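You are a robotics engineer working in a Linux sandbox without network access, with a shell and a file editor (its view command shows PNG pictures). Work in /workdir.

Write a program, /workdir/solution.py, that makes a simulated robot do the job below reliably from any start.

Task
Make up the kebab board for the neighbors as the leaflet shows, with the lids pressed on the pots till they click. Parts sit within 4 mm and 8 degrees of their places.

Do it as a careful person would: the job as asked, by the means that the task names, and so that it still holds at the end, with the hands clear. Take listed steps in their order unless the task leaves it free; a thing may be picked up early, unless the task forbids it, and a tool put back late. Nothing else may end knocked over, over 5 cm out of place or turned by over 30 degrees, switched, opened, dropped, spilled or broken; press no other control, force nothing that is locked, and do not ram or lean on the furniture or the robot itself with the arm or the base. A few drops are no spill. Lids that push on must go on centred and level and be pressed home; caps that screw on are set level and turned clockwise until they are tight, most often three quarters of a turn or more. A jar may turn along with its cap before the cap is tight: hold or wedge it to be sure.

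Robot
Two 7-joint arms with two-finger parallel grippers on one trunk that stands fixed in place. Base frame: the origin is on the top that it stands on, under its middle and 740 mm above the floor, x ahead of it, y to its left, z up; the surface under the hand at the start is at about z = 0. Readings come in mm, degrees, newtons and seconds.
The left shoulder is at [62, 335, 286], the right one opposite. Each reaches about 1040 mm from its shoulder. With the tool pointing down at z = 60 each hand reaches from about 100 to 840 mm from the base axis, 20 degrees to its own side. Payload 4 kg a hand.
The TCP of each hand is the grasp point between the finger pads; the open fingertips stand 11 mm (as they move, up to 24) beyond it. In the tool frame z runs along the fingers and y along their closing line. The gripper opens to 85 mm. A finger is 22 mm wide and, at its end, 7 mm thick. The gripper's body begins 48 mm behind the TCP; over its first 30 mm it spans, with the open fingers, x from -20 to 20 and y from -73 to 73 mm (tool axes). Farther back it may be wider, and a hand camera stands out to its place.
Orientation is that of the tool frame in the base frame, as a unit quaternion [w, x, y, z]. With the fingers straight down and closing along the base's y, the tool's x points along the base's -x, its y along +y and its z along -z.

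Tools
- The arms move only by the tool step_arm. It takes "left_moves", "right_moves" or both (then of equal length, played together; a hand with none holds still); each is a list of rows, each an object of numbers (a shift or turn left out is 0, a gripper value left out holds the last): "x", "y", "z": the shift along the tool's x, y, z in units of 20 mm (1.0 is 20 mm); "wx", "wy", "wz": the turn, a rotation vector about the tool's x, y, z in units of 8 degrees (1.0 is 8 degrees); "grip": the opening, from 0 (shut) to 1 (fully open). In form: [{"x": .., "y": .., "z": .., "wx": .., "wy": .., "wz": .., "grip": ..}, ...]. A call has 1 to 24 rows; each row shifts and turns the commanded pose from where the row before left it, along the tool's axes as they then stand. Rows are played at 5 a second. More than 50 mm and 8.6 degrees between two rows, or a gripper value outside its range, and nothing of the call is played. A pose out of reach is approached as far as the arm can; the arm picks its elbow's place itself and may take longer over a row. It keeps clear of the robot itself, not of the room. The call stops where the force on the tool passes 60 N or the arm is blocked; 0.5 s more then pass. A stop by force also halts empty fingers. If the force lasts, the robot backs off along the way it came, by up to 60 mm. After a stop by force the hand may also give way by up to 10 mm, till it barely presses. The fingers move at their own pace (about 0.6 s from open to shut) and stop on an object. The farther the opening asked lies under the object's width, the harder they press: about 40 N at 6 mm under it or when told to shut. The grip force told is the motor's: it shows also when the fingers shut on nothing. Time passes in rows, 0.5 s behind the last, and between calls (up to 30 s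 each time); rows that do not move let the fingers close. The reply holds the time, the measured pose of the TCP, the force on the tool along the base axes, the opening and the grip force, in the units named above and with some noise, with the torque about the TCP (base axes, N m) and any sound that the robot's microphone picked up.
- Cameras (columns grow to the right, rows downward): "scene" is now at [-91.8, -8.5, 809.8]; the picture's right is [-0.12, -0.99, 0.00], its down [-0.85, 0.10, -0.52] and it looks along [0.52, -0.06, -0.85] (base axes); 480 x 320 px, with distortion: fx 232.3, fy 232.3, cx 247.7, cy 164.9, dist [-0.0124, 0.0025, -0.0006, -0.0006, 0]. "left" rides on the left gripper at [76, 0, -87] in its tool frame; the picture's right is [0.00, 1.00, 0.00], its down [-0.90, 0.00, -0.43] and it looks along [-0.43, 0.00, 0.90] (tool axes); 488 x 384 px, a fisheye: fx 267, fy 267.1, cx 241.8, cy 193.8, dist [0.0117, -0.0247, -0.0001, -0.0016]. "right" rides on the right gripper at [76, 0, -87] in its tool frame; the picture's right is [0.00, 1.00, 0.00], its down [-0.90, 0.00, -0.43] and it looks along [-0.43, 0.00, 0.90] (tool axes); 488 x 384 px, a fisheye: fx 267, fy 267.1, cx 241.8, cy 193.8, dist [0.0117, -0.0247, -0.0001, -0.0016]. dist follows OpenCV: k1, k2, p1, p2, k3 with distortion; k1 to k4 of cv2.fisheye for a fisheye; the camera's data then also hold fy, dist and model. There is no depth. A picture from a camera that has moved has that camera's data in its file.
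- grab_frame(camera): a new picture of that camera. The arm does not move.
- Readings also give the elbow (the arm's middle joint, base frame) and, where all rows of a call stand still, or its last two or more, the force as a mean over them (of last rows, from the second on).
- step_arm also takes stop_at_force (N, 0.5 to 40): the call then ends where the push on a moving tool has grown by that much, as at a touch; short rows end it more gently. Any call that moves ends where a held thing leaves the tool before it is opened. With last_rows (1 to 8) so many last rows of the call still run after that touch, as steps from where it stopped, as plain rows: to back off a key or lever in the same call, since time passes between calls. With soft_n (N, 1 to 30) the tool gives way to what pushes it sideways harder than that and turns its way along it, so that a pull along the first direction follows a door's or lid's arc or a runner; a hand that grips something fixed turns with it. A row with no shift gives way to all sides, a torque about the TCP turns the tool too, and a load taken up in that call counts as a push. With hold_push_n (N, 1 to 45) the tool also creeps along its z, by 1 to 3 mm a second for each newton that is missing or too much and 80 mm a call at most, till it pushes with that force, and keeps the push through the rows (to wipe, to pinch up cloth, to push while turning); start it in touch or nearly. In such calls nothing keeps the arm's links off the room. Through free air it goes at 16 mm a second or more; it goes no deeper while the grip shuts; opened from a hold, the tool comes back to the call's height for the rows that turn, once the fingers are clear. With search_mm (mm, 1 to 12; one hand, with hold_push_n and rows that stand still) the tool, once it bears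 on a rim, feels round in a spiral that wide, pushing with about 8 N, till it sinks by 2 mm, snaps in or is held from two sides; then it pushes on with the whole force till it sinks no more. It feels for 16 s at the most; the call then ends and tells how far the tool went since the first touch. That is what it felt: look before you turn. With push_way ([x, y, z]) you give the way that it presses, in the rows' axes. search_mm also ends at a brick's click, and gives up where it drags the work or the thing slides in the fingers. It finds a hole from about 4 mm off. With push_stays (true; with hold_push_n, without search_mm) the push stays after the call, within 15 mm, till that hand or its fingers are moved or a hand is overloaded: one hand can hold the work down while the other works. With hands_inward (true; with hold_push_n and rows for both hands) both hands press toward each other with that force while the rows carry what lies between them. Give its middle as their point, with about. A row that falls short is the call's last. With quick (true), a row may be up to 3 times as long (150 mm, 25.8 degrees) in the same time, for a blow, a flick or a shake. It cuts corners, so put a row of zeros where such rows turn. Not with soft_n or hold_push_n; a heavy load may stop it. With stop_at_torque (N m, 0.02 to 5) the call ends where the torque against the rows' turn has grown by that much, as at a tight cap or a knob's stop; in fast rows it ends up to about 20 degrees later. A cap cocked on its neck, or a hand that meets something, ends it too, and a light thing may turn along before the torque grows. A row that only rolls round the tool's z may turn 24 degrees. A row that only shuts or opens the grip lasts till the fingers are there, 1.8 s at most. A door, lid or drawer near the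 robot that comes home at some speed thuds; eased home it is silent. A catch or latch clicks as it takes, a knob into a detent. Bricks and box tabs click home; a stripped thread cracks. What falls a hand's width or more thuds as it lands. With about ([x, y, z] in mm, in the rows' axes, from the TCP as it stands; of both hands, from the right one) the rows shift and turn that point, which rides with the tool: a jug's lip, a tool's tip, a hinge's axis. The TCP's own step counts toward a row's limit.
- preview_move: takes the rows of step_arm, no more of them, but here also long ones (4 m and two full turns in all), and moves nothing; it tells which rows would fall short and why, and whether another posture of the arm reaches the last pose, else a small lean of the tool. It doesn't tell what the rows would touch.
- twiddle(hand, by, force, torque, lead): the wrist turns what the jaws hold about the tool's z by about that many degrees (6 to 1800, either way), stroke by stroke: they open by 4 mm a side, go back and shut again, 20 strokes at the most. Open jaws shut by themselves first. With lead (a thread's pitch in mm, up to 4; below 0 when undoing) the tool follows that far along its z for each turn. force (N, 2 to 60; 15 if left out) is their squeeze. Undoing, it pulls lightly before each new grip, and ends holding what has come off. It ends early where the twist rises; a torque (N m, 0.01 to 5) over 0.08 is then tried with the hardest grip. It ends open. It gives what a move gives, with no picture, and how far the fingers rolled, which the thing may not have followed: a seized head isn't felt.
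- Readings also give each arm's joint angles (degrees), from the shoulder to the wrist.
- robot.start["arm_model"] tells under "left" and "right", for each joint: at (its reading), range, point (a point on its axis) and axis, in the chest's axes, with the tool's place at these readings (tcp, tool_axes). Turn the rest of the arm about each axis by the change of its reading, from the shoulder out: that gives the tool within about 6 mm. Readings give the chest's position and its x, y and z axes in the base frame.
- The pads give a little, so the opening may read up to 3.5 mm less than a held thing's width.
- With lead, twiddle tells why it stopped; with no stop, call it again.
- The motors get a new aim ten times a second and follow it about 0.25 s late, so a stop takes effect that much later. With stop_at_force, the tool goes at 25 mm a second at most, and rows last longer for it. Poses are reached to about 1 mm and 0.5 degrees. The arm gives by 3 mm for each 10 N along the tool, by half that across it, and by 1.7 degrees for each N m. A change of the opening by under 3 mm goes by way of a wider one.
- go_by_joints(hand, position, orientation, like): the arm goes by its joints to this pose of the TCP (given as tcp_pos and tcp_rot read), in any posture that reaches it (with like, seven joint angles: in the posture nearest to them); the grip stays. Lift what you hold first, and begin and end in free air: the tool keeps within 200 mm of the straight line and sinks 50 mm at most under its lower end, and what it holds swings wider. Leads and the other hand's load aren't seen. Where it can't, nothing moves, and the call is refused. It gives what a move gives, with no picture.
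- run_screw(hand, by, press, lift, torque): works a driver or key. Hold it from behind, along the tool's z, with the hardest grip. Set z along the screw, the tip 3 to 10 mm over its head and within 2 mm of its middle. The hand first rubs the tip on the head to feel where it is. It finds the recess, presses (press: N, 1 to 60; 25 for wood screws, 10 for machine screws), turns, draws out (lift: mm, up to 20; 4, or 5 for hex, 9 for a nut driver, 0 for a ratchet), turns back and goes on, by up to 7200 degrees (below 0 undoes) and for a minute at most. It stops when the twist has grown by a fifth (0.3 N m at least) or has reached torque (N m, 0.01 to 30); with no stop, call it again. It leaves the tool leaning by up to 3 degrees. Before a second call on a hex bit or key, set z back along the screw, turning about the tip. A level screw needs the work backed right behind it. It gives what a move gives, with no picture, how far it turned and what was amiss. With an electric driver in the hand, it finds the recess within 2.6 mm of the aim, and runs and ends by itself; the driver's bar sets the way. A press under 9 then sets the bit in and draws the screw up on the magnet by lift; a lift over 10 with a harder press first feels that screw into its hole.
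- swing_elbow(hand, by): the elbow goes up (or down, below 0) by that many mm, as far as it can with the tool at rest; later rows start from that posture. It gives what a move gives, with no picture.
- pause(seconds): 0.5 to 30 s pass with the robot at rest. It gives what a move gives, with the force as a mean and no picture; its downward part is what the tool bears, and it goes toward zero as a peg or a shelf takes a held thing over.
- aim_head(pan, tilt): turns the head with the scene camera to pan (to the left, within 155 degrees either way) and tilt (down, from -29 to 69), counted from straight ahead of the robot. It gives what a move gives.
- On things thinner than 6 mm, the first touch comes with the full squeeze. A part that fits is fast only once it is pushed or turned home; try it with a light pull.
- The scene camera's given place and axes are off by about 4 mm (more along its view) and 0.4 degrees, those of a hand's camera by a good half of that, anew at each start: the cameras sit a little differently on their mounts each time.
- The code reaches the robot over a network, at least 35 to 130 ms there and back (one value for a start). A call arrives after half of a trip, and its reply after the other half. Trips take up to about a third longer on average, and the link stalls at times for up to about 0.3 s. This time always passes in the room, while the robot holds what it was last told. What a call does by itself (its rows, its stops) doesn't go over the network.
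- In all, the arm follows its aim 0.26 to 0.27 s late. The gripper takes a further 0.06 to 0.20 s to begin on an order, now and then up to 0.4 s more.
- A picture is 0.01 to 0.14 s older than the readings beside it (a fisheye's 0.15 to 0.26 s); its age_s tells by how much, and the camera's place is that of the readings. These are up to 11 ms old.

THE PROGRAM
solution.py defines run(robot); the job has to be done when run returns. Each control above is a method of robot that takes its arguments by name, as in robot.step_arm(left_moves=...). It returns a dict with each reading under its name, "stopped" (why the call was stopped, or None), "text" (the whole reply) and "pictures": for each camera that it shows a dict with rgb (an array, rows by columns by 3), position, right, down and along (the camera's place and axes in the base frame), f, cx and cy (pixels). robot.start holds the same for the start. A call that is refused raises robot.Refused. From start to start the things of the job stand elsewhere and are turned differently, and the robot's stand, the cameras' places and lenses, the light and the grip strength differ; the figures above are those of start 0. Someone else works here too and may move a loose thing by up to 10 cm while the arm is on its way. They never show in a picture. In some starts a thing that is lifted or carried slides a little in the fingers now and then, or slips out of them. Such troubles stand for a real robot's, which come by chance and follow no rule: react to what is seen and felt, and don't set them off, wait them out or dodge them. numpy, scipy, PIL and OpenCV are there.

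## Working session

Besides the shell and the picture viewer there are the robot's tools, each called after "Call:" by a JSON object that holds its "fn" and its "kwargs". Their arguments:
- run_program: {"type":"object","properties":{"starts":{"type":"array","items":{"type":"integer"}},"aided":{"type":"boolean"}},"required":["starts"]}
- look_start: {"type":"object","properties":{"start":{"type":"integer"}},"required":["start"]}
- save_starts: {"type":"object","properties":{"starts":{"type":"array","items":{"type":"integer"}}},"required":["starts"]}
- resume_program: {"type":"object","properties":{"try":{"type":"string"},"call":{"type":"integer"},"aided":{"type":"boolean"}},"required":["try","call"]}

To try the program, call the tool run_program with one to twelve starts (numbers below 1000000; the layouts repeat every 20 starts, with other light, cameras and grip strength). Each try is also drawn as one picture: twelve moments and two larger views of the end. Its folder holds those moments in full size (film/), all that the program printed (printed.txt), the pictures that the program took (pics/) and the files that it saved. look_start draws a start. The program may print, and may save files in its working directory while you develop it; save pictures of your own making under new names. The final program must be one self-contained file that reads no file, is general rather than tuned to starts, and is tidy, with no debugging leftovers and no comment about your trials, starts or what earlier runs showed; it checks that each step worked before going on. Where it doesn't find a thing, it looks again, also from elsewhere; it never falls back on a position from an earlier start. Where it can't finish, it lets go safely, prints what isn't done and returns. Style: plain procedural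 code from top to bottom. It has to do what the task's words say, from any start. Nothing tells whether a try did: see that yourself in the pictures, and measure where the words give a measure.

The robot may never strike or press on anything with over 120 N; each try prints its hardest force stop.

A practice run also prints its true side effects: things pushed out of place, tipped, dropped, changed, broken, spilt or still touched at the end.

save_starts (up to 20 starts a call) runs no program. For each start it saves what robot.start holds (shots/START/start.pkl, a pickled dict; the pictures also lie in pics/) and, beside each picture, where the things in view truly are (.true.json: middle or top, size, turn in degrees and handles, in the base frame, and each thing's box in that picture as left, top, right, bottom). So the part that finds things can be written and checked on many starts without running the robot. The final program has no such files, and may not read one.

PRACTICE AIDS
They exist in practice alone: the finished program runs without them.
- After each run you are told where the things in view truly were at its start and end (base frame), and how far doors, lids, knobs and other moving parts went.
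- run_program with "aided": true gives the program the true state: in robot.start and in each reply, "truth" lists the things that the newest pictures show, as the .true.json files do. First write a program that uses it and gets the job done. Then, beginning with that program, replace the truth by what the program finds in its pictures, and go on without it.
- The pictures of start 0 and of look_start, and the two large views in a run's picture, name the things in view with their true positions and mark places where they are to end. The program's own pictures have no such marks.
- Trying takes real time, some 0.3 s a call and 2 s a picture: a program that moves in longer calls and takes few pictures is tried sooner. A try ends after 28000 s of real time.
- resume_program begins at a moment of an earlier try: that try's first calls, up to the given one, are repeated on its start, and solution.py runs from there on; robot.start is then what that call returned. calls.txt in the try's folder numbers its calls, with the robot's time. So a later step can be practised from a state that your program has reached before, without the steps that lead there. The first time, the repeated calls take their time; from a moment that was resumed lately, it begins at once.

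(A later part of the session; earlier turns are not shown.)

View /workdir/runs/002_start1/pics/000_scene.png

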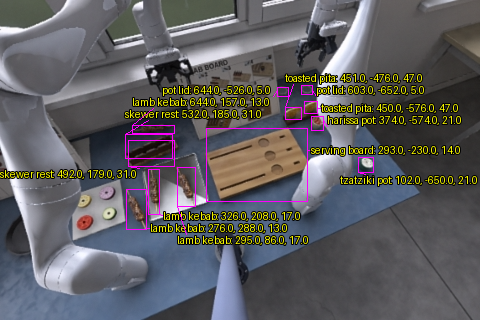

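```bash
cd /workdir; mkdir -p dev out; cat > dev/sheet.py <<'E'
import pickle, cv2, numpy as np, json
for cam in ['scene','left','right']:
    for g in range(5):
        ims=[]
        for s in range(g*4,g*4+4):
            st=pickle.load(open(f'shots/{s}/start.pkl','rb'))
            im=st['pictures'][cam]['rgb'][:,:,::-1].copy()
            im=cv2.resize(im,None,fx=2,fy=2,interpolation=cv2.INTER_CUBIC)
            cv2.putText(im,str(s),(10,30),0,1,(0,255,255),2)
            ims.append(im)
        cv2.imwrite(f'out/sheet_{cam}_{g}.png',np.vstack([np.hstack(ims[:2]),np.hstack(ims[2:])]))
for s in range(20):
    T={}
    for cam in ['scene','left','right']:
        for t in json.load(open(f'shots/{s}/pics/000_{cam}.true.json'))['things']:
            T[(t['name'],tuple(t['centre']))]=t
    st=pickle.load(open(f'shots/{s}/start.pkl','rb'))
    print('---',s,st['left_tcp_pos'],st['right_tcp_pos'],st['head pan, tilt'],st['pictures']['scene']['position'],st['chest position'])
    for k in sorted(T):
        t=T[k]; print('  ',t['name'],t['centre'],t['size'],t['yaw'],t['tilt'],t['foot_top_z'])
E
python3 dev/sheet.py
```

```text
--- 0 [455.8, 59.3, 258.5] [461.8, -286.9, 261.3] [-7.1, 58.7] [-91.8  -8.5 809.8] [-0.1, 0.1, 285.9]
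   harissa pot [230.0, -535.0, 21.0] [53.0, 53.0, 42.0] 30.0 0 [0.0, 42.0]
   lamb kebab [290.0, 293.0, 17.0] [200.0, 30.0, 27.0] -14.0 0 [4.0, 31.0]
   lamb kebab [304.0, 344.0, 17.0] [200.0, 30.0, 27.0] -15.0 0 [4.0, 31.0]
   lamb kebab [319.0, 395.0, 17.0] [200.0, 30.0, 27.0] -17.0 0 [4.0, 31.0]
   lamb kebab [334.0, 445.0, 17.0] [200.0, 30.0, 27.0] -18.0 0 [4.0, 31.0]
   pot lid [166.0, -290.0, 5.0] [59.0, 58.0, 10.0] 64.0 0 [0.0, 10.0]
   pot lid [604.0, -454.0, 5.0] [59.0, 58.0, 10.0] 135.0 0 [0.0, 10.0]
   pot lid [629.0, -356.0, 5.0] [59.0, 58.0, 10.0] -111.0 0 [0.0, 10.0]
   rice pot [309.0, -379.0, 21.0] [53.0, 53.0, 42.0] -59.0 0 [0.0, 42.0]
   serving board [334.0, -17.0, 14.0] [400.0, 220.0, 28.0] -89.0 0 [0.0, 28.0]
   skewer rest [509.0, 342.0, 31.0] [192.0, 8.0, 46.0] -88.0 0 [8.0, 54.0]
   skewer rest [549.0, 343.0, 31.0] [192.0, 8.0, 46.0] -88.0 0 [8.0, 54.0]
   toasted pita [429.0, -537.0, 47.0] [76.0, 9.0, 75.0] -94.0 0 [10.0, 85.0]
   toasted pita [436.0, -437.0, 47.0] [76.0, 9.0, 75.0] -94.0 0 [10.0, 85.0]
   toasted pita [443.0, -337.0, 47.0] [76.0, 9.0, 75.0] -94.0 0 [10.0, 85.0]
   tzatziki pot [320.0, -265.0, 21.0] [53.0, 53.0, 42.0] 80.0 0 [0.0, 42.0]
--- 1 [543.3, -12.0, 291.0] [487.1, -526.3, 287.0] [-22.0, 61.8] [-99.6 -24.5 806.2] [-0.0, 0.1, 285.8]
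   harissa pot [374.0, -574.0, 21.0] [53.0, 53.0, 42.0] 93.0 0 [0.0, 42.0]
   lamb kebab [276.0, 288.0, 13.0] [200.0, 30.0, 27.0] 14.0 0 [0.0, 27.0]
   lamb kebab [295.0, 86.0, 17.0] [200.0, 30.0, 27.0] 7.0 0 [4.0, 31.0]
   lamb kebab [326.0, 208.0, 17.0] [200.0, 30.0, 27.0] -4.0 0 [4.0, 31.0]
   lamb kebab [644.0, 157.0, 13.0] [200.0, 30.0, 27.0] -104.0 0 [0.0, 27.0]
   pot lid [309.0, -737.0, 5.0] [59.0, 58.0, 10.0] 42.0 0 [0.0, 10.0]
   pot lid [603.0, -652.0, 5.0] [59.0, 58.0, 10.0] 101.0 0 [0.0, 10.0]
   pot lid [644.0, -526.0, 5.0] [59.0, 58.0, 10.0] 46.0 0 [0.0, 10.0]
   rice pot [275.0, -623.0, 21.0] [53.0, 53.0, 42.0] -90.0 0 [0.0, 42.0]
   serving board [293.0, -230.0, 14.0] [400.0, 220.0, 28.0] -91.0 0 [0.0, 28.0]
   skewer rest [492.0, 179.0, 31.0] [192.0, 8.0, 46.0] -82.0 0 [8.0, 54.0]
   skewer rest [532.0, 185.0, 31.0] [192.0, 8.0, 46.0] -82.0 0 [8.0, 54.0]
   toasted pita [450.0, -676.0, 47.0] [76.0, 9.0, 75.0] -90.0 0 [10.0, 85.0]
   toasted pita [450.0, -576.0, 47.0] [76.0, 9.0, 75.0] -90.0 0 [10.0, 85.0]
   toasted pita [451.0, -476.0, 47.0] [76.0, 9.0, 75.0] -90.0 0 [10.0, 85.0]
   tzatziki pot [102.0, -650.0, 21.0] [53.0, 53.0, 42.0] -59.0 0 [0.0, 42.0]
--- 2 [480.1, 502.7, 297.1] [376.2, -2.4, 334.5] [11.4, 54.1] [-87.6  14.5 815.6] [-0.2, -0.0, 285.7]
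   harissa pot [366.0, -262.0, 21.0] [53.0, 53.0, 42.0] 133.0 0 [0.0, 42.0]
   lamb kebab [199.0, 519.0, 17.0] [200.0, 30.0, 27.0] -172.0 0 [4.0, 31.0]
   lamb kebab [235.0, 599.0, 17.0] [200.0, 30.0, 27.0] 0.0 0 [4.0, 31.0]
   lamb kebab [240.0, 440.0, 17.0] [200.0, 30.0, 27.0] 4.0 0 [4.0, 31.0]
   lamb kebab [621.0, 511.0, 13.0] [200.0, 30.0, 27.0] -88.0 0 [0.0, 27.0]
   pot lid [207.0, -237.0, 5.0] [59.0, 58.0, 10.0] 143.0 0 [0.0, 10.0]
   pot lid [345.0, -121.0, 5.0] [59.0, 58.0, 10.0] -75.0 0 [0.0, 10.0]
   pot lid [650.0, -107.0, 5.0] [59.0, 58.0, 10.0] -6.0 0 [0.0, 10.0]
   rice pot [124.0, -25.0, 21.0] [53.0, 53.0, 42.0] 43.0 0 [0.0, 42.0]
   serving board [307.0, 180.0, 14.0] [400.0, 220.0, 28.0] -90.0 0 [0.0, 28.0]
   skewer rest [441.0, 550.0, 31.0] [192.0, 8.0, 46.0] -98.0 0 [8.0, 54.0]
   skewer rest [480.0, 544.0, 31.0] [192.0, 8.0, 46.0] -98.0 0 [8.0, 54.0]
   toasted pita [479.0, -309.0, 47.0] [76.0, 9.0, 75.0] -92.0 0 [10.0, 85.0]
   toasted pita [482.0, -209.0, 47.0] [76.0, 9.0, 75.0] -92.0 0 [10.0, 85.0]
   toasted pita [486.0, -109.0, 47.0] [76.0, 9.0, 75.0] -92.0 0 [10.0, 85.0]
   tzatziki pot [189.0, -132.0, 21.0] [53.0, 53.0, 42.0] -98.0 0 [0.0, 42.0]
--- 3 [421.3, 184.3, 333.4] [434.9, -149.0, 266.5] [1.1, 62.0] [-95.1   1.2 806. ] [0.1, -0.0, 285.7]
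   harissa pot [99.0, -436.0, 21.0] [53.0, 53.0, 42.0] 164.0 0 [0.0, 42.0]
   lamb kebab [260.0, 327.0, 17.0] [200.0, 30.0, 27.0] -4.0 0 [4.0, 31.0]
   lamb kebab [265.0, 380.0, 17.0] [200.0, 30.0, 27.0] -5.0 0 [4.0, 31.0]
   lamb kebab [271.0, 432.0, 17.0] [200.0, 30.0, 27.0] -7.0 0 [4.0, 31.0]
   lamb kebab [277.0, 485.0, 17.0] [200.0, 30.0, 27.0] -8.0 0 [4.0, 31.0]
   pot lid [223.0, -409.0, 5.0] [59.0, 58.0, 10.0] -116.0 0 [0.0, 10.0]
   pot lid [307.0, -208.0, 5.0] [59.0, 58.0, 10.0] 166.0 0 [0.0, 10.0]
   pot lid [580.0, -287.0, 5.0] [59.0, 58.0, 10.0] -90.0 0 [0.0, 10.0]
   rice pot [306.0, -342.0, 21.0] [53.0, 53.0, 42.0] -178.0 0 [0.0, 42.0]
   serving board [293.0, 47.0, 14.0] [400.0, 220.0, 28.0] -90.0 0 [0.0, 28.0]
   skewer rest [529.0, 377.0, 31.0] [192.0, 8.0, 46.0] -53.0 0 [8.0, 54.0]
   skewer rest [561.0, 401.0, 31.0] [192.0, 8.0, 46.0] -53.0 0 [8.0, 54.0]
   toasted pita [393.0, -227.0, 47.0] [76.0, 9.0, 75.0] -87.0 0 [10.0, 85.0]
   toasted pita [399.0, -327.0, 47.0] [76.0, 9.0, 75.0] -87.0 0 [10.0, 85.0]
   toasted pita [405.0, -427.0, 47.0] [76.0, 9.0, 75.0] -87.0 0 [10.0, 85.0]
   tzatziki pot [207.0, -308.0, 21.0] [53.0, 53.0, 42.0] -117.0 0 [0.0, 42.0]
--- 4 [371.5, -58.6, 266.7] [411.2, -550.3, 309.5] [-22.9, 59.6] [-97.6 -26.4 808.7] [-0.1, -0.1, 285.9]
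   harissa pot [194.0, -498.0, 21.0] [53.0, 53.0, 42.0] 177.0 0 [0.0, 42.0]
   lamb kebab [297.0, 52.0, 17.0] [200.0, 30.0, 27.0] 0.0 0 [4.0, 31.0]
   lamb kebab [301.0, 158.0, 17.0] [200.0, 30.0, 27.0] -3.0 0 [4.0, 31.0]
   lamb kebab [303.0, 211.0, 17.0] [200.0, 30.0, 27.0] -4.0 0 [4.0, 31.0]
   lamb kebab [365.0, 275.0, 13.0] [200.0, 30.0, 27.0] 179.0 0 [0.0, 27.0]
   pot lid [226.0, -668.0, 5.0] [59.0, 58.0, 10.0] 1.0 0 [0.0, 10.0]
   pot lid [296.0, -467.0, 5.0] [59.0, 58.0, 10.0] -93.0 0 [0.0, 10.0]
   pot lid [534.0, -620.0, 5.0] [59.0, 58.0, 10.0] -131.0 0 [0.0, 10.0]
   rice pot [147.0, -663.0, 21.0] [53.0, 53.0, 42.0] 74.0 0 [0.0, 42.0]
   serving board [313.0, -212.0, 14.0] [400.0, 220.0, 28.0] -88.0 0 [0.0, 28.0]
   skewer rest [511.0, 119.0, 31.0] [192.0, 8.0, 46.0] -92.0 0 [8.0, 54.0]
   skewer rest [551.0, 117.0, 31.0] [192.0, 8.0, 46.0] -92.0 0 [8.0, 54.0]
   toasted pita [433.0, -534.0, 47.0] [76.0, 9.0, 75.0] -86.0 0 [10.0, 85.0]
   toasted pita [440.0, -633.0, 47.0] [76.0, 9.0, 75.0] -86.0 0 [10.0, 85.0]
   toasted pita [447.0, -733.0, 47.0] [76.0, 9.0, 75.0] -86.0 0 [10.0, 85.0]
   tzatziki pot [334.0, -607.0, 21.0] [53.0, 53.0, 42.0] -59.0 0 [0.0, 42.0]
--- 5 [430.4, 161.9, 286.6] [470.4, -271.8, 253.8] [0.0, 67.2] [-1.016e+02  1.000e-01  8.003e+02] [0.1, -0.0, 285.7]
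   harissa pot [305.0, -246.0, 21.0] [53.0, 53.0, 42.0] -135.0 0 [0.0, 42.0]
   lamb kebab [285.0, 303.0, 17.0] [200.0, 30.0, 27.0] 2.0 0 [4.0, 31.0]
   lamb kebab [285.0, 356.0, 17.0] [200.0, 30.0, 27.0] 1.0 0 [4.0, 31.0]
   lamb kebab [285.0, 461.0, 17.0] [200.0, 30.0, 27.0] -2.0 0 [4.0, 31.0]
   lamb kebab [371.0, 537.0, 13.0] [200.0, 30.0, 27.0] 10.0 0 [0.0, 27.0]
   pot lid [159.0, -271.0, 5.0] [59.0, 58.0, 10.0] -111.0 0 [0.0, 10.0]
   pot lid [523.0, -261.0, 5.0] [59.0, 58.0, 10.0] 17.0 0 [0.0, 10.0]
   pot lid [528.0, -362.0, 5.0] [59.0, 58.0, 10.0] -38.0 0 [0.0, 10.0]
   rice pot [156.0, -436.0, 21.0] [53.0, 53.0, 42.0] 35.0 0 [0.0, 42.0]
   serving board [290.0, 29.0, 14.0] [400.0, 220.0, 28.0] -87.0 0 [0.0, 28.0]
   skewer rest [466.0, 372.0, 31.0] [192.0, 8.0, 46.0] -92.0 0 [8.0, 54.0]
   skewer rest [506.0, 371.0, 31.0] [192.0, 8.0, 46.0] -92.0 0 [8.0, 54.0]
   toasted pita [420.0, -440.0, 47.0] [76.0, 9.0, 75.0] -90.0 0 [10.0, 85.0]
   toasted pita [420.0, -340.0, 47.0] [76.0, 9.0, 75.0] -90.0 0 [10.0, 85.0]
   toasted pita [420.0, -240.0, 47.0] [76.0, 9.0, 75.0] -90.0 0 [10.0, 85.0]
   tzatziki pot [325.0, -341.0, 21.0] [53.0, 53.0, 42.0] -106.0 0 [0.0, 42.0]
--- 6 [449.6, 97.2, 247.2] [446.0, -398.6, 291.4] [-1.7, 63.2] [-96.6  -1.8 804.7] [-0.0, 0.1, 285.7]
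   harissa pot [101.0, -227.0, 21.0] [53.0, 53.0, 42.0] 135.0 0 [0.0, 42.0]
   lamb kebab [300.0, 254.0, 17.0] [200.0, 30.0, 27.0] -179.0 0 [4.0, 31.0]
   lamb kebab [305.0, 485.0, 13.0] [200.0, 30.0, 27.0] -179.0 0 [0.0, 27.0]
   lamb kebab [335.0, 306.0, 17.0] [200.0, 30.0, 27.0] 1.0 0 [4.0, 31.0]
   lamb kebab [335.0, 359.0, 17.0] [200.0, 30.0, 27.0] -1.0 0 [4.0, 31.0]
   pot lid [238.0, -434.0, 5.0] [59.0, 58.0, 10.0] 89.0 0 [0.0, 10.0]
   pot lid [348.0, -521.0, 5.0] [59.0, 58.0, 10.0] 14.0 0 [0.0, 10.0]
   pot lid [589.0, -308.0, 5.0] [59.0, 58.0, 10.0] -123.0 0 [0.0, 10.0]
   rice pot [402.0, -297.0, 21.0] [53.0, 53.0, 42.0] 83.0 0 [0.0, 42.0]
   serving board [336.0, -18.0, 14.0] [400.0, 220.0, 28.0] 94.0 0 [0.0, 28.0]
   skewer rest [493.0, 353.0, 31.0] [192.0, 8.0, 46.0] -89.0 0 [8.0, 54.0]
   skewer rest [533.0, 353.0, 31.0] [192.0, 8.0, 46.0] -89.0 0 [8.0, 54.0]
   toasted pita [479.0, -299.0, 47.0] [76.0, 9.0, 75.0] -88.0 0 [10.0, 85.0]
   toasted pita [483.0, -399.0, 47.0] [76.0, 9.0, 75.0] -88.0 0 [10.0, 85.0]
   toasted pita [487.0, -499.0, 47.0] [76.0, 9.0, 75.0] -88.0 0 [10.0, 85.0]
   tzatziki pot [374.0, -405.0, 21.0] [53.0, 53.0, 42.0] -154.0 0 [0.0, 42.0]
--- 7 [375.3, 25.6, 261.2] [425.6, -460.6, 352.2] [-13.6, 58.4] [-92.8 -16.2 810.2] [-0.0, 0.1, 285.8]
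   harissa pot [213.0, -406.0, 21.0] [53.0, 53.0, 42.0] -74.0 0 [0.0, 42.0]
   lamb kebab [302.0, 386.0, 13.0] [200.0, 30.0, 27.0] 5.0 0 [0.0, 27.0]
   lamb kebab [338.0, 145.0, 17.0] [200.0, 30.0, 27.0] 2.0 0 [4.0, 31.0]
   lamb kebab [338.0, 198.0, 17.0] [200.0, 30.0, 27.0] 1.0 0 [4.0, 31.0]
   lamb kebab [360.0, 273.0, 17.0] [200.0, 30.0, 27.0] -10.0 0 [4.0, 31.0]
   pot lid [189.0, -630.0, 5.0] [59.0, 58.0, 10.0] -166.0 0 [0.0, 10.0]
   pot lid [314.0, -571.0, 5.0] [59.0, 58.0, 10.0] 87.0 0 [0.0, 10.0]
   pot lid [683.0, -493.0, 5.0] [59.0, 58.0, 10.0] -71.0 0 [0.0, 10.0]
   rice pot [78.0, -493.0, 21.0] [53.0, 53.0, 42.0] 164.0 0 [0.0, 42.0]
   serving board [292.0, -122.0, 14.0] [400.0, 220.0, 28.0] -85.0 0 [0.0, 28.0]
   skewer rest [534.0, 259.0, 31.0] [192.0, 8.0, 46.0] -95.0 0 [8.0, 54.0]
   skewer rest [574.0, 255.0, 31.0] [192.0, 8.0, 46.0] -95.0 0 [8.0, 54.0]
   toasted pita [478.0, -604.0, 47.0] [76.0, 9.0, 75.0] -95.0 0 [10.0, 85.0]
   toasted pita [486.0, -504.0, 47.0] [76.0, 9.0, 75.0] -95.0 0 [10.0, 85.0]
   toasted pita [494.0, -405.0, 47.0] [76.0, 9.0, 75.0] -95.0 0 [10.0, 85.0]
   tzatziki pot [375.0, -396.0, 21.0] [53.0, 53.0, 42.0] 49.0 0 [0.0, 42.0]
--- 8 [413.2, 201.3, 343.1] [418.9, -189.7, 322.7] [2.7, 59.9] [-92.8   3.1 808.4] [0.1, -0.1, 285.7]
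   harissa pot [292.0, -183.0, 21.0] [53.0, 53.0, 42.0] 42.0 0 [0.0, 42.0]
   lamb kebab [276.0, 398.0, 17.0] [200.0, 30.0, 27.0] -1.0 0 [4.0, 31.0]
   lamb kebab [279.0, 451.0, 17.0] [200.0, 30.0, 27.0] -2.0 0 [4.0, 31.0]
   lamb kebab [281.0, 504.0, 17.0] [200.0, 30.0, 27.0] -4.0 0 [4.0, 31.0]
   lamb kebab [284.0, 556.0, 17.0] [200.0, 30.0, 27.0] -5.0 0 [4.0, 31.0]
   pot lid [187.0, -362.0, 5.0] [59.0, 58.0, 10.0] 134.0 0 [0.0, 10.0]
   pot lid [349.0, -276.0, 5.0] [59.0, 58.0, 10.0] 11.0 0 [0.0, 10.0]
   pot lid [598.0, -279.0, 5.0] [59.0, 58.0, 10.0] -9.0 0 [0.0, 10.0]
   rice pot [202.0, -184.0, 21.0] [53.0, 53.0, 42.0] 45.0 0 [0.0, 42.0]
   serving board [316.0, 97.0, 14.0] [400.0, 220.0, 28.0] -90.0 0 [0.0, 28.0]
   skewer rest [531.0, 426.0, 31.0] [192.0, 8.0, 46.0] -87.0 0 [8.0, 54.0]
   skewer rest [570.0, 428.0, 31.0] [192.0, 8.0, 46.0] -87.0 0 [8.0, 54.0]
   toasted pita [458.0, -211.0, 47.0] [76.0, 9.0, 75.0] -86.0 0 [10.0, 85.0]
   toasted pita [464.0, -310.0, 47.0] [76.0, 9.0, 75.0] -86.0 0 [10.0, 85.0]
   toasted pita [471.0, -410.0, 47.0] [76.0, 9.0, 75.0] -86.0 0 [10.0, 85.0]
   tzatziki pot [369.0, -379.0, 21.0] [53.0, 53.0, 42.0] -63.0 0 [0.0, 42.0]
--- 9 [447.9, 104.1, 253.5] [463.7, -283.1, 249.5] [0.7, 61.7] [-94.7   0.9 806.3] [0.1, 0.2, 285.7]
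   harissa pot [357.0, -307.0, 21.0] [53.0, 53.0, 42.0] 127.0 0 [0.0, 42.0]
   lamb kebab [273.0, 291.0, 17.0] [200.0, 30.0, 27.0] 178.0 0 [4.0, 31.0]
   lamb kebab [335.0, 358.0, 17.0] [200.0, 30.0, 27.0] -1.0 0 [4.0, 31.0]
   lamb kebab [335.0, 411.0, 17.0] [200.0, 30.0, 27.0] -2.0 0 [4.0, 31.0]
   lamb kebab [387.0, 486.0, 13.0] [200.0, 30.0, 27.0] 168.0 0 [0.0, 27.0]
   pot lid [140.0, -234.0, 5.0] [59.0, 58.0, 10.0] 108.0 0 [0.0, 10.0]
   pot lid [225.0, -404.0, 5.0] [59.0, 58.0, 10.0] 169.0 0 [0.0, 10.0]
   pot lid [627.0, -400.0, 5.0] [59.0, 58.0, 10.0] 131.0 0 [0.0, 10.0]
   rice pot [302.0, -489.0, 21.0] [53.0, 53.0, 42.0] -88.0 0 [0.0, 42.0]
   serving board [345.0, -10.0, 14.0] [400.0, 220.0, 28.0] -87.0 0 [0.0, 28.0]
   skewer rest [569.0, 343.0, 31.0] [192.0, 8.0, 46.0] -97.0 0 [8.0, 54.0]
   skewer rest [609.0, 338.0, 31.0] [192.0, 8.0, 46.0] -97.0 0 [8.0, 54.0]
   toasted pita [496.0, -324.0, 47.0] [76.0, 9.0, 75.0] -88.0 0 [10.0, 85.0]
   toasted pita [500.0, -424.0, 47.0] [76.0, 9.0, 75.0] -88.0 0 [10.0, 85.0]
   toasted pita [503.0, -524.0, 47.0] [76.0, 9.0, 75.0] -88.0 0 [10.0, 85.0]
   tzatziki pot [388.0, -411.0, 21.0] [53.0, 53.0, 42.0] 47.0 0 [0.0, 42.0]
--- 10 [479.0, 256.4, 271.5] [435.9, -146.0, 285.1] [10.5, 62.0] [-96.1  11.7 806. ] [-0.1, -0.2, 285.8]
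   harissa pot [133.0, -217.0, 21.0] [53.0, 53.0, 42.0] -144.0 0 [0.0, 42.0]
   lamb kebab [280.0, 534.0, 17.0] [200.0, 30.0, 27.0] -6.0 0 [4.0, 31.0]
   lamb kebab [303.0, 363.0, 17.0] [200.0, 30.0, 27.0] -8.0 0 [4.0, 31.0]
   lamb kebab [313.0, 415.0, 17.0] [200.0, 30.0, 27.0] -10.0 0 [4.0, 31.0]
   lamb kebab [322.0, 467.0, 17.0] [200.0, 30.0, 27.0] -11.0 0 [4.0, 31.0]
   pot lid [244.0, -220.0, 5.0] [59.0, 58.0, 10.0] 7.0 0 [0.0, 10.0]
   pot lid [310.0, -409.0, 5.0] [59.0, 58.0, 10.0] -55.0 0 [0.0, 10.0]
   pot lid [343.0, -216.0, 5.0] [59.0, 58.0, 10.0] 5.0 0 [0.0, 10.0]
   rice pot [565.0, -285.0, 21.0] [53.0, 53.0, 42.0] -79.0 0 [0.0, 42.0]
   serving board [330.0, 84.0, 14.0] [400.0, 220.0, 28.0] -89.0 0 [0.0, 28.0]
   skewer rest [517.0, 443.0, 31.0] [192.0, 8.0, 46.0] -98.0 0 [8.0, 54.0]
   skewer rest [556.0, 437.0, 31.0] [192.0, 8.0, 46.0] -98.0 0 [8.0, 54.0]
   toasted pita [452.0, -200.0, 47.0] [76.0, 9.0, 75.0] -86.0 0 [10.0, 85.0]
   toasted pita [459.0, -300.0, 47.0] [76.0, 9.0, 75.0] -86.0 0 [10.0, 85.0]
   toasted pita [467.0, -400.0, 47.0] [76.0, 9.0, 75.0] -86.0 0 [10.0, 85.0]
   tzatziki pot [203.0, -358.0, 21.0] [53.0, 53.0, 42.0] -176.0 0 [0.0, 42.0]
--- 11 [541.5, -44.8, 344.8] [448.5, -486.3, 264.7] [-13.5, 60.5] [-95.2 -15.6 807.7] [-0.1, -0.1, 285.9]
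   harissa pot [260.0, -521.0, 21.0] [53.0, 53.0, 42.0] 63.0 0 [0.0, 42.0]
   lamb kebab [286.0, 206.0, 17.0] [200.0, 30.0, 27.0] -180.0 0 [4.0, 31.0]
   lamb kebab [317.0, 124.0, 17.0] [200.0, 30.0, 27.0] 2.0 0 [4.0, 31.0]
   lamb kebab [318.0, 71.0, 17.0] [200.0, 30.0, 27.0] 3.0 0 [4.0, 31.0]
   lamb kebab [429.0, 334.0, 13.0] [200.0, 30.0, 27.0] 2.0 0 [0.0, 27.0]
   pot lid [353.0, -679.0, 5.0] [59.0, 58.0, 10.0] -20.0 0 [0.0, 10.0]
   pot lid [559.0, -639.0, 5.0] [59.0, 58.0, 10.0] 174.0 0 [0.0, 10.0]
   pot lid [592.0, -499.0, 5.0] [59.0, 58.0, 10.0] -178.0 0 [0.0, 10.0]
   rice pot [377.0, -574.0, 21.0] [53.0, 53.0, 42.0] -45.0 0 [0.0, 42.0]
   serving board [283.0, -207.0, 14.0] [400.0, 220.0, 28.0] 99.0 0 [0.0, 28.0]
   skewer rest [505.0, 180.0, 31.0] [192.0, 8.0, 46.0] -90.0 0 [8.0, 54.0]
   skewer rest [545.0, 180.0, 31.0] [192.0, 8.0, 46.0] -90.0 0 [8.0, 54.0]
   toasted pita [470.0, -640.0, 47.0] [76.0, 9.0, 75.0] -90.0 0 [10.0, 85.0]
   toasted pita [470.0, -540.0, 47.0] [76.0, 9.0, 75.0] -90.0 0 [10.0, 85.0]
   toasted pita [470.0, -440.0, 47.0] [76.0, 9.0, 75.0] -90.0 0 [10.0, 85.0]
   tzatziki pot [169.0, -545.0, 21.0] [53.0, 53.0, 42.0] -131.0 0 [0.0, 42.0]
--- 12 [488.1, 238.9, 248.4] [492.6, -229.5, 257.0] [10.6, 67.0] [-102.4   10.7  800.5] [-0.3, -0.0, 285.7]
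   harissa pot [146.0, -231.0, 21.0] [53.0, 53.0, 42.0] -129.0 0 [0.0, 42.0]
   lamb kebab [302.0, 505.0, 17.0] [200.0, 30.0, 27.0] 1.0 0 [4.0, 31.0]
   lamb kebab [303.0, 452.0, 17.0] [200.0, 30.0, 27.0] 2.0 0 [4.0, 31.0]
   lamb kebab [305.0, 399.0, 17.0] [200.0, 30.0, 27.0] 4.0 0 [4.0, 31.0]
   lamb kebab [318.0, 571.0, 17.0] [200.0, 30.0, 27.0] 170.0 0 [4.0, 31.0]
   pot lid [170.0, -134.0, 5.0] [59.0, 58.0, 10.0] 15.0 0 [0.0, 10.0]
   pot lid [216.0, -361.0, 5.0] [59.0, 58.0, 10.0] -77.0 0 [0.0, 10.0]
   pot lid [252.0, -234.0, 5.0] [59.0, 58.0, 10.0] 98.0 0 [0.0, 10.0]
   rice pot [351.0, -288.0, 21.0] [53.0, 53.0, 42.0] -70.0 0 [0.0, 42.0]
   serving board [348.0, 79.0, 14.0] [400.0, 220.0, 28.0] -93.0 0 [0.0, 28.0]
   skewer rest [511.0, 486.0, 31.0] [192.0, 8.0, 46.0] -110.0 0 [8.0, 54.0]
   skewer rest [549.0, 473.0, 31.0] [192.0, 8.0, 46.0] -110.0 0 [8.0, 54.0]
   toasted pita [483.0, -401.0, 47.0] [76.0, 9.0, 75.0] -105.0 0 [10.0, 85.0]
   toasted pita [510.0, -305.0, 47.0] [76.0, 9.0, 75.0] -105.0 0 [10.0, 85.0]
   toasted pita [536.0, -209.0, 47.0] [76.0, 9.0, 75.0] -105.0 0 [10.0, 85.0]
   tzatziki pot [321.0, -399.0, 21.0] [53.0, 53.0, 42.0] 39.0 0 [0.0, 42.0]
--- 13 [539.8, 62.6, 319.6] [456.7, -295.1, 255.3] [0.4, 61.7] [-9.470e+01  4.000e-01  8.062e+02] [0.0, -0.0, 285.9]
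   harissa pot [575.0, -319.0, 21.0] [53.0, 53.0, 42.0] 117.0 0 [0.0, 42.0]
   lamb kebab [250.0, 263.0, 17.0] [200.0, 30.0, 27.0] -11.0 0 [4.0, 31.0]
   lamb kebab [261.0, 314.0, 17.0] [200.0, 30.0, 27.0] -12.0 0 [4.0, 31.0]
   lamb kebab [273.0, 366.0, 17.0] [200.0, 30.0, 27.0] -13.0 0 [4.0, 31.0]
   lamb kebab [331.0, 474.0, 13.0] [200.0, 30.0, 27.0] 169.0 0 [0.0, 27.0]
   pot lid [223.0, -307.0, 5.0] [59.0, 58.0, 10.0] 4.0 0 [0.0, 10.0]
   pot lid [344.0, -325.0, 5.0] [59.0, 58.0, 10.0] -125.0 0 [0.0, 10.0]
   pot lid [365.0, -440.0, 5.0] [59.0, 58.0, 10.0] -81.0 0 [0.0, 10.0]
   rice pot [270.0, -534.0, 21.0] [53.0, 53.0, 42.0] 146.0 0 [0.0, 42.0]
   serving board [299.0, -33.0, 14.0] [400.0, 220.0, 28.0] -91.0 0 [0.0, 28.0]
   skewer rest [568.0, 323.0, 31.0] [192.0, 8.0, 46.0] -71.0 0 [8.0, 54.0]
   skewer rest [606.0, 337.0, 31.0] [192.0, 8.0, 46.0] -71.0 0 [8.0, 54.0]
   toasted pita [472.0, -309.0, 47.0] [76.0, 9.0, 75.0] -88.0 0 [10.0, 85.0]
   toasted pita [476.0, -409.0, 47.0] [76.0, 9.0, 75.0] -88.0 0 [10.0, 85.0]
   toasted pita [480.0, -509.0, 47.0] [76.0, 9.0, 75.0] -88.0 0 [10.0, 85.0]
   tzatziki pot [239.0, -396.0, 21.0] [53.0, 53.0, 42.0] -68.0 0 [0.0, 42.0]
--- 14 [420.7, 185.5, 297.8] [496.5, -221.4, 249.0] [3.6, 63.8] [-97.4   3.9 804. ] [-0.1, -0.1, 285.8]
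   harissa pot [322.0, -225.0, 21.0] [53.0, 53.0, 42.0] 65.0 0 [0.0, 42.0]
   lamb kebab [213.0, 501.0, 17.0] [200.0, 30.0, 27.0] 9.0 0 [4.0, 31.0]
   lamb kebab [247.0, 431.0, 17.0] [200.0, 30.0, 27.0] 3.0 0 [4.0, 31.0]
   lamb kebab [251.0, 378.0, 17.0] [200.0, 30.0, 27.0] 5.0 0 [4.0, 31.0]
   lamb kebab [255.0, 326.0, 17.0] [200.0, 30.0, 27.0] 6.0 0 [4.0, 31.0]
   pot lid [65.0, -162.0, 5.0] [59.0, 58.0, 10.0] 89.0 0 [0.0, 10.0]
   pot lid [196.0, -374.0, 5.0] [59.0, 58.0, 10.0] 180.0 0 [0.0, 10.0]
   pot lid [293.0, -319.0, 5.0] [59.0, 58.0, 10.0] -115.0 0 [0.0, 10.0]
   rice pot [321.0, -488.0, 21.0] [53.0, 53.0, 42.0] 24.0 0 [0.0, 42.0]
   serving board [274.0, 35.0, 14.0] [400.0, 220.0, 28.0] -87.0 0 [0.0, 28.0]
   skewer rest [471.0, 420.0, 31.0] [192.0, 8.0, 46.0] -99.0 0 [8.0, 54.0]
   skewer rest [511.0, 414.0, 31.0] [192.0, 8.0, 46.0] -99.0 0 [8.0, 54.0]
   toasted pita [429.0, -260.0, 47.0] [76.0, 9.0, 75.0] -85.0 0 [10.0, 85.0]
   toasted pita [438.0, -359.0, 47.0] [76.0, 9.0, 75.0] -85.0 0 [10.0, 85.0]
   toasted pita [446.0, -459.0, 47.0] [76.0, 9.0, 75.0] -85.0 0 [10.0, 85.0]
   tzatziki pot [625.0, -380.0, 21.0] [53.0, 53.0, 42.0] 101.0 0 [0.0, 42.0]
--- 15 [376.2, -5.6, 275.1] [413.7, -544.0, 290.4] [-17.0, 58.4] [-93.9 -20.2 810.2] [-0.2, 0.1, 285.8]
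   harissa pot [347.0, -597.0, 21.0] [53.0, 53.0, 42.0] -76.0 0 [0.0, 42.0]
   lamb kebab [223.0, 38.0, 17.0] [200.0, 30.0, 27.0] 1.0 0 [4.0, 31.0]
   lamb kebab [225.0, 91.0, 17.0] [200.0, 30.0, 27.0] -1.0 0 [4.0, 31.0]
   lamb kebab [227.0, 144.0, 17.0] [200.0, 30.0, 27.0] -2.0 0 [4.0, 31.0]
   lamb kebab [307.0, 295.0, 13.0] [200.0, 30.0, 27.0] -176.0 0 [0.0, 27.0]
   pot lid [127.0, -459.0, 5.0] [59.0, 58.0, 10.0] 77.0 0 [0.0, 10.0]
   pot lid [377.0, -499.0, 5.0] [59.0, 58.0, 10.0] 72.0 0 [0.0, 10.0]
   pot lid [589.0, -682.0, 5.0] [59.0, 58.0, 10.0] 50.0 0 [0.0, 10.0]
   rice pot [130.0, -666.0, 21.0] [53.0, 53.0, 42.0] -157.0 0 [0.0, 42.0]
   serving board [299.0, -231.0, 14.0] [400.0, 220.0, 28.0] -91.0 0 [0.0, 28.0]
   skewer rest [526.0, 134.0, 31.0] [192.0, 8.0, 46.0] -97.0 0 [8.0, 54.0]
   skewer rest [566.0, 129.0, 31.0] [192.0, 8.0, 46.0] -97.0 0 [8.0, 54.0]
   toasted pita [466.0, -529.0, 47.0] [76.0, 9.0, 75.0] -87.0 0 [10.0, 85.0]
   toasted pita [470.0, -629.0, 47.0] [76.0, 9.0, 75.0] -87.0 0 [10.0, 85.0]
   toasted pita [475.0, -729.0, 47.0] [76.0, 9.0, 75.0] -87.0 0 [10.0, 85.0]
   tzatziki pot [366.0, -719.0, 21.0] [53.0, 53.0, 42.0] -83.0 0 [0.0, 42.0]
--- 16 [373.4, -45.6, 276.5] [425.7, -602.1, 301.0] [-14.1, 61.9] [-96.9 -15.8 806.1] [0.0, 0.1, 285.8]
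   harissa pot [168.0, -386.0, 21.0] [53.0, 53.0, 42.0] -86.0 0 [0.0, 42.0]
   lamb kebab [251.0, 348.0, 17.0] [200.0, 30.0, 27.0] 3.0 0 [4.0, 31.0]
   lamb kebab [256.0, 295.0, 17.0] [200.0, 30.0, 27.0] 5.0 0 [4.0, 31.0]
   lamb kebab [261.0, 242.0, 17.0] [200.0, 30.0, 27.0] 6.0 0 [4.0, 31.0]
   lamb kebab [265.0, 190.0, 17.0] [200.0, 30.0, 27.0] 7.0 0 [4.0, 31.0]
   pot lid [140.0, -486.0, 5.0] [59.0, 58.0, 10.0] 122.0 0 [0.0, 10.0]
   pot lid [318.0, -389.0, 5.0] [59.0, 58.0, 10.0] -170.0 0 [0.0, 10.0]
   pot lid [366.0, -494.0, 5.0] [59.0, 58.0, 10.0] -83.0 0 [0.0, 10.0]
   rice pot [556.0, -430.0, 21.0] [53.0, 53.0, 42.0] 4.0 0 [0.0, 42.0]
   serving board [328.0, -115.0, 14.0] [400.0, 220.0, 28.0] -84.0 0 [0.0, 28.0]
   skewer rest [450.0, 263.0, 31.0] [192.0, 8.0, 46.0] -105.0 0 [8.0, 54.0]
   skewer rest [488.0, 253.0, 31.0] [192.0, 8.0, 46.0] -105.0 0 [8.0, 54.0]
   toasted pita [474.0, -614.0, 47.0] [76.0, 9.0, 75.0] -92.0 0 [10.0, 85.0]
   toasted pita [478.0, -514.0, 47.0] [76.0, 9.0, 75.0] -92.0 0 [10.0, 85.0]
   toasted pita [481.0, -414.0, 47.0] [76.0, 9.0, 75.0] -92.0 0 [10.0, 85.0]
   tzatziki pot [246.0, -563.0, 21.0] [53.0, 53.0, 42.0] 117.0 0 [0.0, 42.0]
--- 17 [451.5, 87.2, 245.7] [466.6, -402.4, 266.8] [-9.8, 57.6] [-91.  -11.9 811.1] [0.1, 0.0, 285.8]
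   harissa pot [172.0, -203.0, 21.0] [53.0, 53.0, 42.0] -26.0 0 [0.0, 42.0]
   lamb kebab [295.0, 263.0, 17.0] [200.0, 30.0, 27.0] -9.0 0 [4.0, 31.0]
   lamb kebab [306.0, 315.0, 17.0] [200.0, 30.0, 27.0] -11.0 0 [4.0, 31.0]
   lamb kebab [311.0, 483.0, 14.0] [200.0, 30.0, 27.0] -15.0 34 [-6.0, 33.0]
   lamb kebab [316.0, 367.0, 17.0] [200.0, 30.0, 27.0] -12.0 0 [4.0, 31.0]
   pot lid [328.0, -380.0, 5.0] [59.0, 58.0, 10.0] 92.0 0 [0.0, 10.0]
   pot lid [335.0, -285.0, 5.0] [59.0, 58.0, 10.0] -109.0 0 [0.0, 10.0]
   pot lid [388.0, -472.0, 5.0] [59.0, 58.0, 10.0] -74.0 0 [0.0, 10.0]
   rice pot [150.0, -442.0, 21.0] [53.0, 53.0, 42.0] -13.0 0 [0.0, 42.0]
   serving board [340.0, -20.0, 14.0] [400.0, 220.0, 28.0] -90.0 0 [0.0, 28.0]
   skewer rest [504.0, 381.0, 31.0] [192.0, 8.0, 46.0] -86.0 0 [8.0, 54.0]
   skewer rest [544.0, 384.0, 31.0] [192.0, 8.0, 46.0] -86.0 0 [8.0, 54.0]
   toasted pita [500.0, -510.0, 47.0] [76.0, 9.0, 75.0] -102.0 0 [10.0, 85.0]
   toasted pita [520.0, -412.0, 47.0] [76.0, 9.0, 75.0] -102.0 0 [10.0, 85.0]
   toasted pita [541.0, -315.0, 47.0] [76.0, 9.0, 75.0] -102.0 0 [10.0, 85.0]
   tzatziki pot [188.0, -536.0, 21.0] [53.0, 53.0, 42.0] -156.0 0 [0.0, 42.0]
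--- 18 [376.3, 3.7, 353.2] [402.9, -491.0, 289.4] [-3.3, 63.1] [-96.6  -3.8 804.7] [-0.1, -0.0, 285.9]
   harissa pot [494.0, -384.0, 21.0] [53.0, 53.0, 42.0] 106.0 0 [0.0, 42.0]
   lamb kebab [274.0, 304.0, 17.0] [200.0, 30.0, 27.0] 1.0 0 [4.0, 31.0]
   lamb kebab [275.0, 251.0, 17.0] [200.0, 30.0, 27.0] 2.0 0 [4.0, 31.0]
   lamb kebab [276.0, 198.0, 17.0] [200.0, 30.0, 27.0] 3.0 0 [4.0, 31.0]
   lamb kebab [303.0, 425.0, 14.0] [200.0, 30.0, 27.0] -162.0 34 [-6.0, 33.0]
   pot lid [114.0, -556.0, 5.0] [59.0, 58.0, 10.0] 172.0 0 [0.0, 10.0]
   pot lid [188.0, -363.0, 5.0] [59.0, 58.0, 10.0] -101.0 0 [0.0, 10.0]
   pot lid [535.0, -478.0, 5.0] [59.0, 58.0, 10.0] -85.0 0 [0.0, 10.0]
   rice pot [205.0, -461.0, 21.0] [53.0, 53.0, 42.0] 131.0 0 [0.0, 42.0]
   serving board [249.0, -73.0, 14.0] [400.0, 220.0, 28.0] -85.0 0 [0.0, 28.0]
   skewer rest [447.0, 270.0, 31.0] [192.0, 8.0, 46.0] -88.0 0 [8.0, 54.0]
   skewer rest [487.0, 271.0, 31.0] [192.0, 8.0, 46.0] -88.0 0 [8.0, 54.0]
   toasted pita [388.0, -396.0, 47.0] [76.0, 9.0, 75.0] -89.0 0 [10.0, 85.0]
   toasted pita [389.0, -496.0, 47.0] [76.0, 9.0, 75.0] -89.0 0 [10.0, 85.0]
   toasted pita [391.0, -596.0, 47.0] [76.0, 9.0, 75.0] -89.0 0 [10.0, 85.0]
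   tzatziki pot [313.0, -339.0, 21.0] [53.0, 53.0, 42.0] 167.0 0 [0.0, 42.0]
--- 19 [430.2, 162.7, 351.1] [426.8, -171.4, 333.7] [4.8, 64.5] [-98.4   5.1 803.3] [-0.2, -0.1, 285.8]
   harissa pot [163.0, -225.0, 21.0] [53.0, 53.0, 42.0] 18.0 0 [0.0, 42.0]
   lamb kebab [335.0, 353.0, 17.0] [200.0, 30.0, 27.0] 2.0 0 [4.0, 31.0]
   lamb kebab [335.0, 459.0, 17.0] [200.0, 30.0, 27.0] -1.0 0 [4.0, 31.0]
   lamb kebab [335.0, 512.0, 17.0] [200.0, 30.0, 27.0] -2.0 0 [4.0, 31.0]
   lamb kebab [347.0, 578.0, 13.0] [200.0, 30.0, 27.0] -175.0 0 [0.0, 27.0]
   pot lid [76.0, -214.0, 5.0] [59.0, 58.0, 10.0] 169.0 0 [0.0, 10.0]
   pot lid [386.0, -324.0, 5.0] [59.0, 58.0, 10.0] 86.0 0 [0.0, 10.0]
   pot lid [577.0, -287.0, 5.0] [59.0, 58.0, 10.0] 33.0 0 [0.0, 10.0]
   rice pot [285.0, -202.0, 21.0] [53.0, 53.0, 42.0] -87.0 0 [0.0, 42.0]
   serving board [313.0, 80.0, 14.0] [400.0, 220.0, 28.0] -83.0 0 [0.0, 28.0]
   skewer rest [572.0, 433.0, 31.0] [192.0, 8.0, 46.0] -71.0 0 [8.0, 54.0]
   skewer rest [610.0, 446.0, 31.0] [192.0, 8.0, 46.0] -71.0 0 [8.0, 54.0]
   toasted pita [465.0, -392.0, 47.0] [76.0, 9.0, 75.0] -92.0 0 [10.0, 85.0]
   toasted pita [469.0, -292.0, 47.0] [76.0, 9.0, 75.0] -92.0 0 [10.0, 85.0]
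   toasted pita [473.0, -192.0, 47.0] [76.0, 9.0, 75.0] -92.0 0 [10.0, 85.0]
   tzatziki pot [188.0, -453.0, 21.0] [53.0, 53.0, 42.0] -162.0 0 [0.0, 42.0]
```

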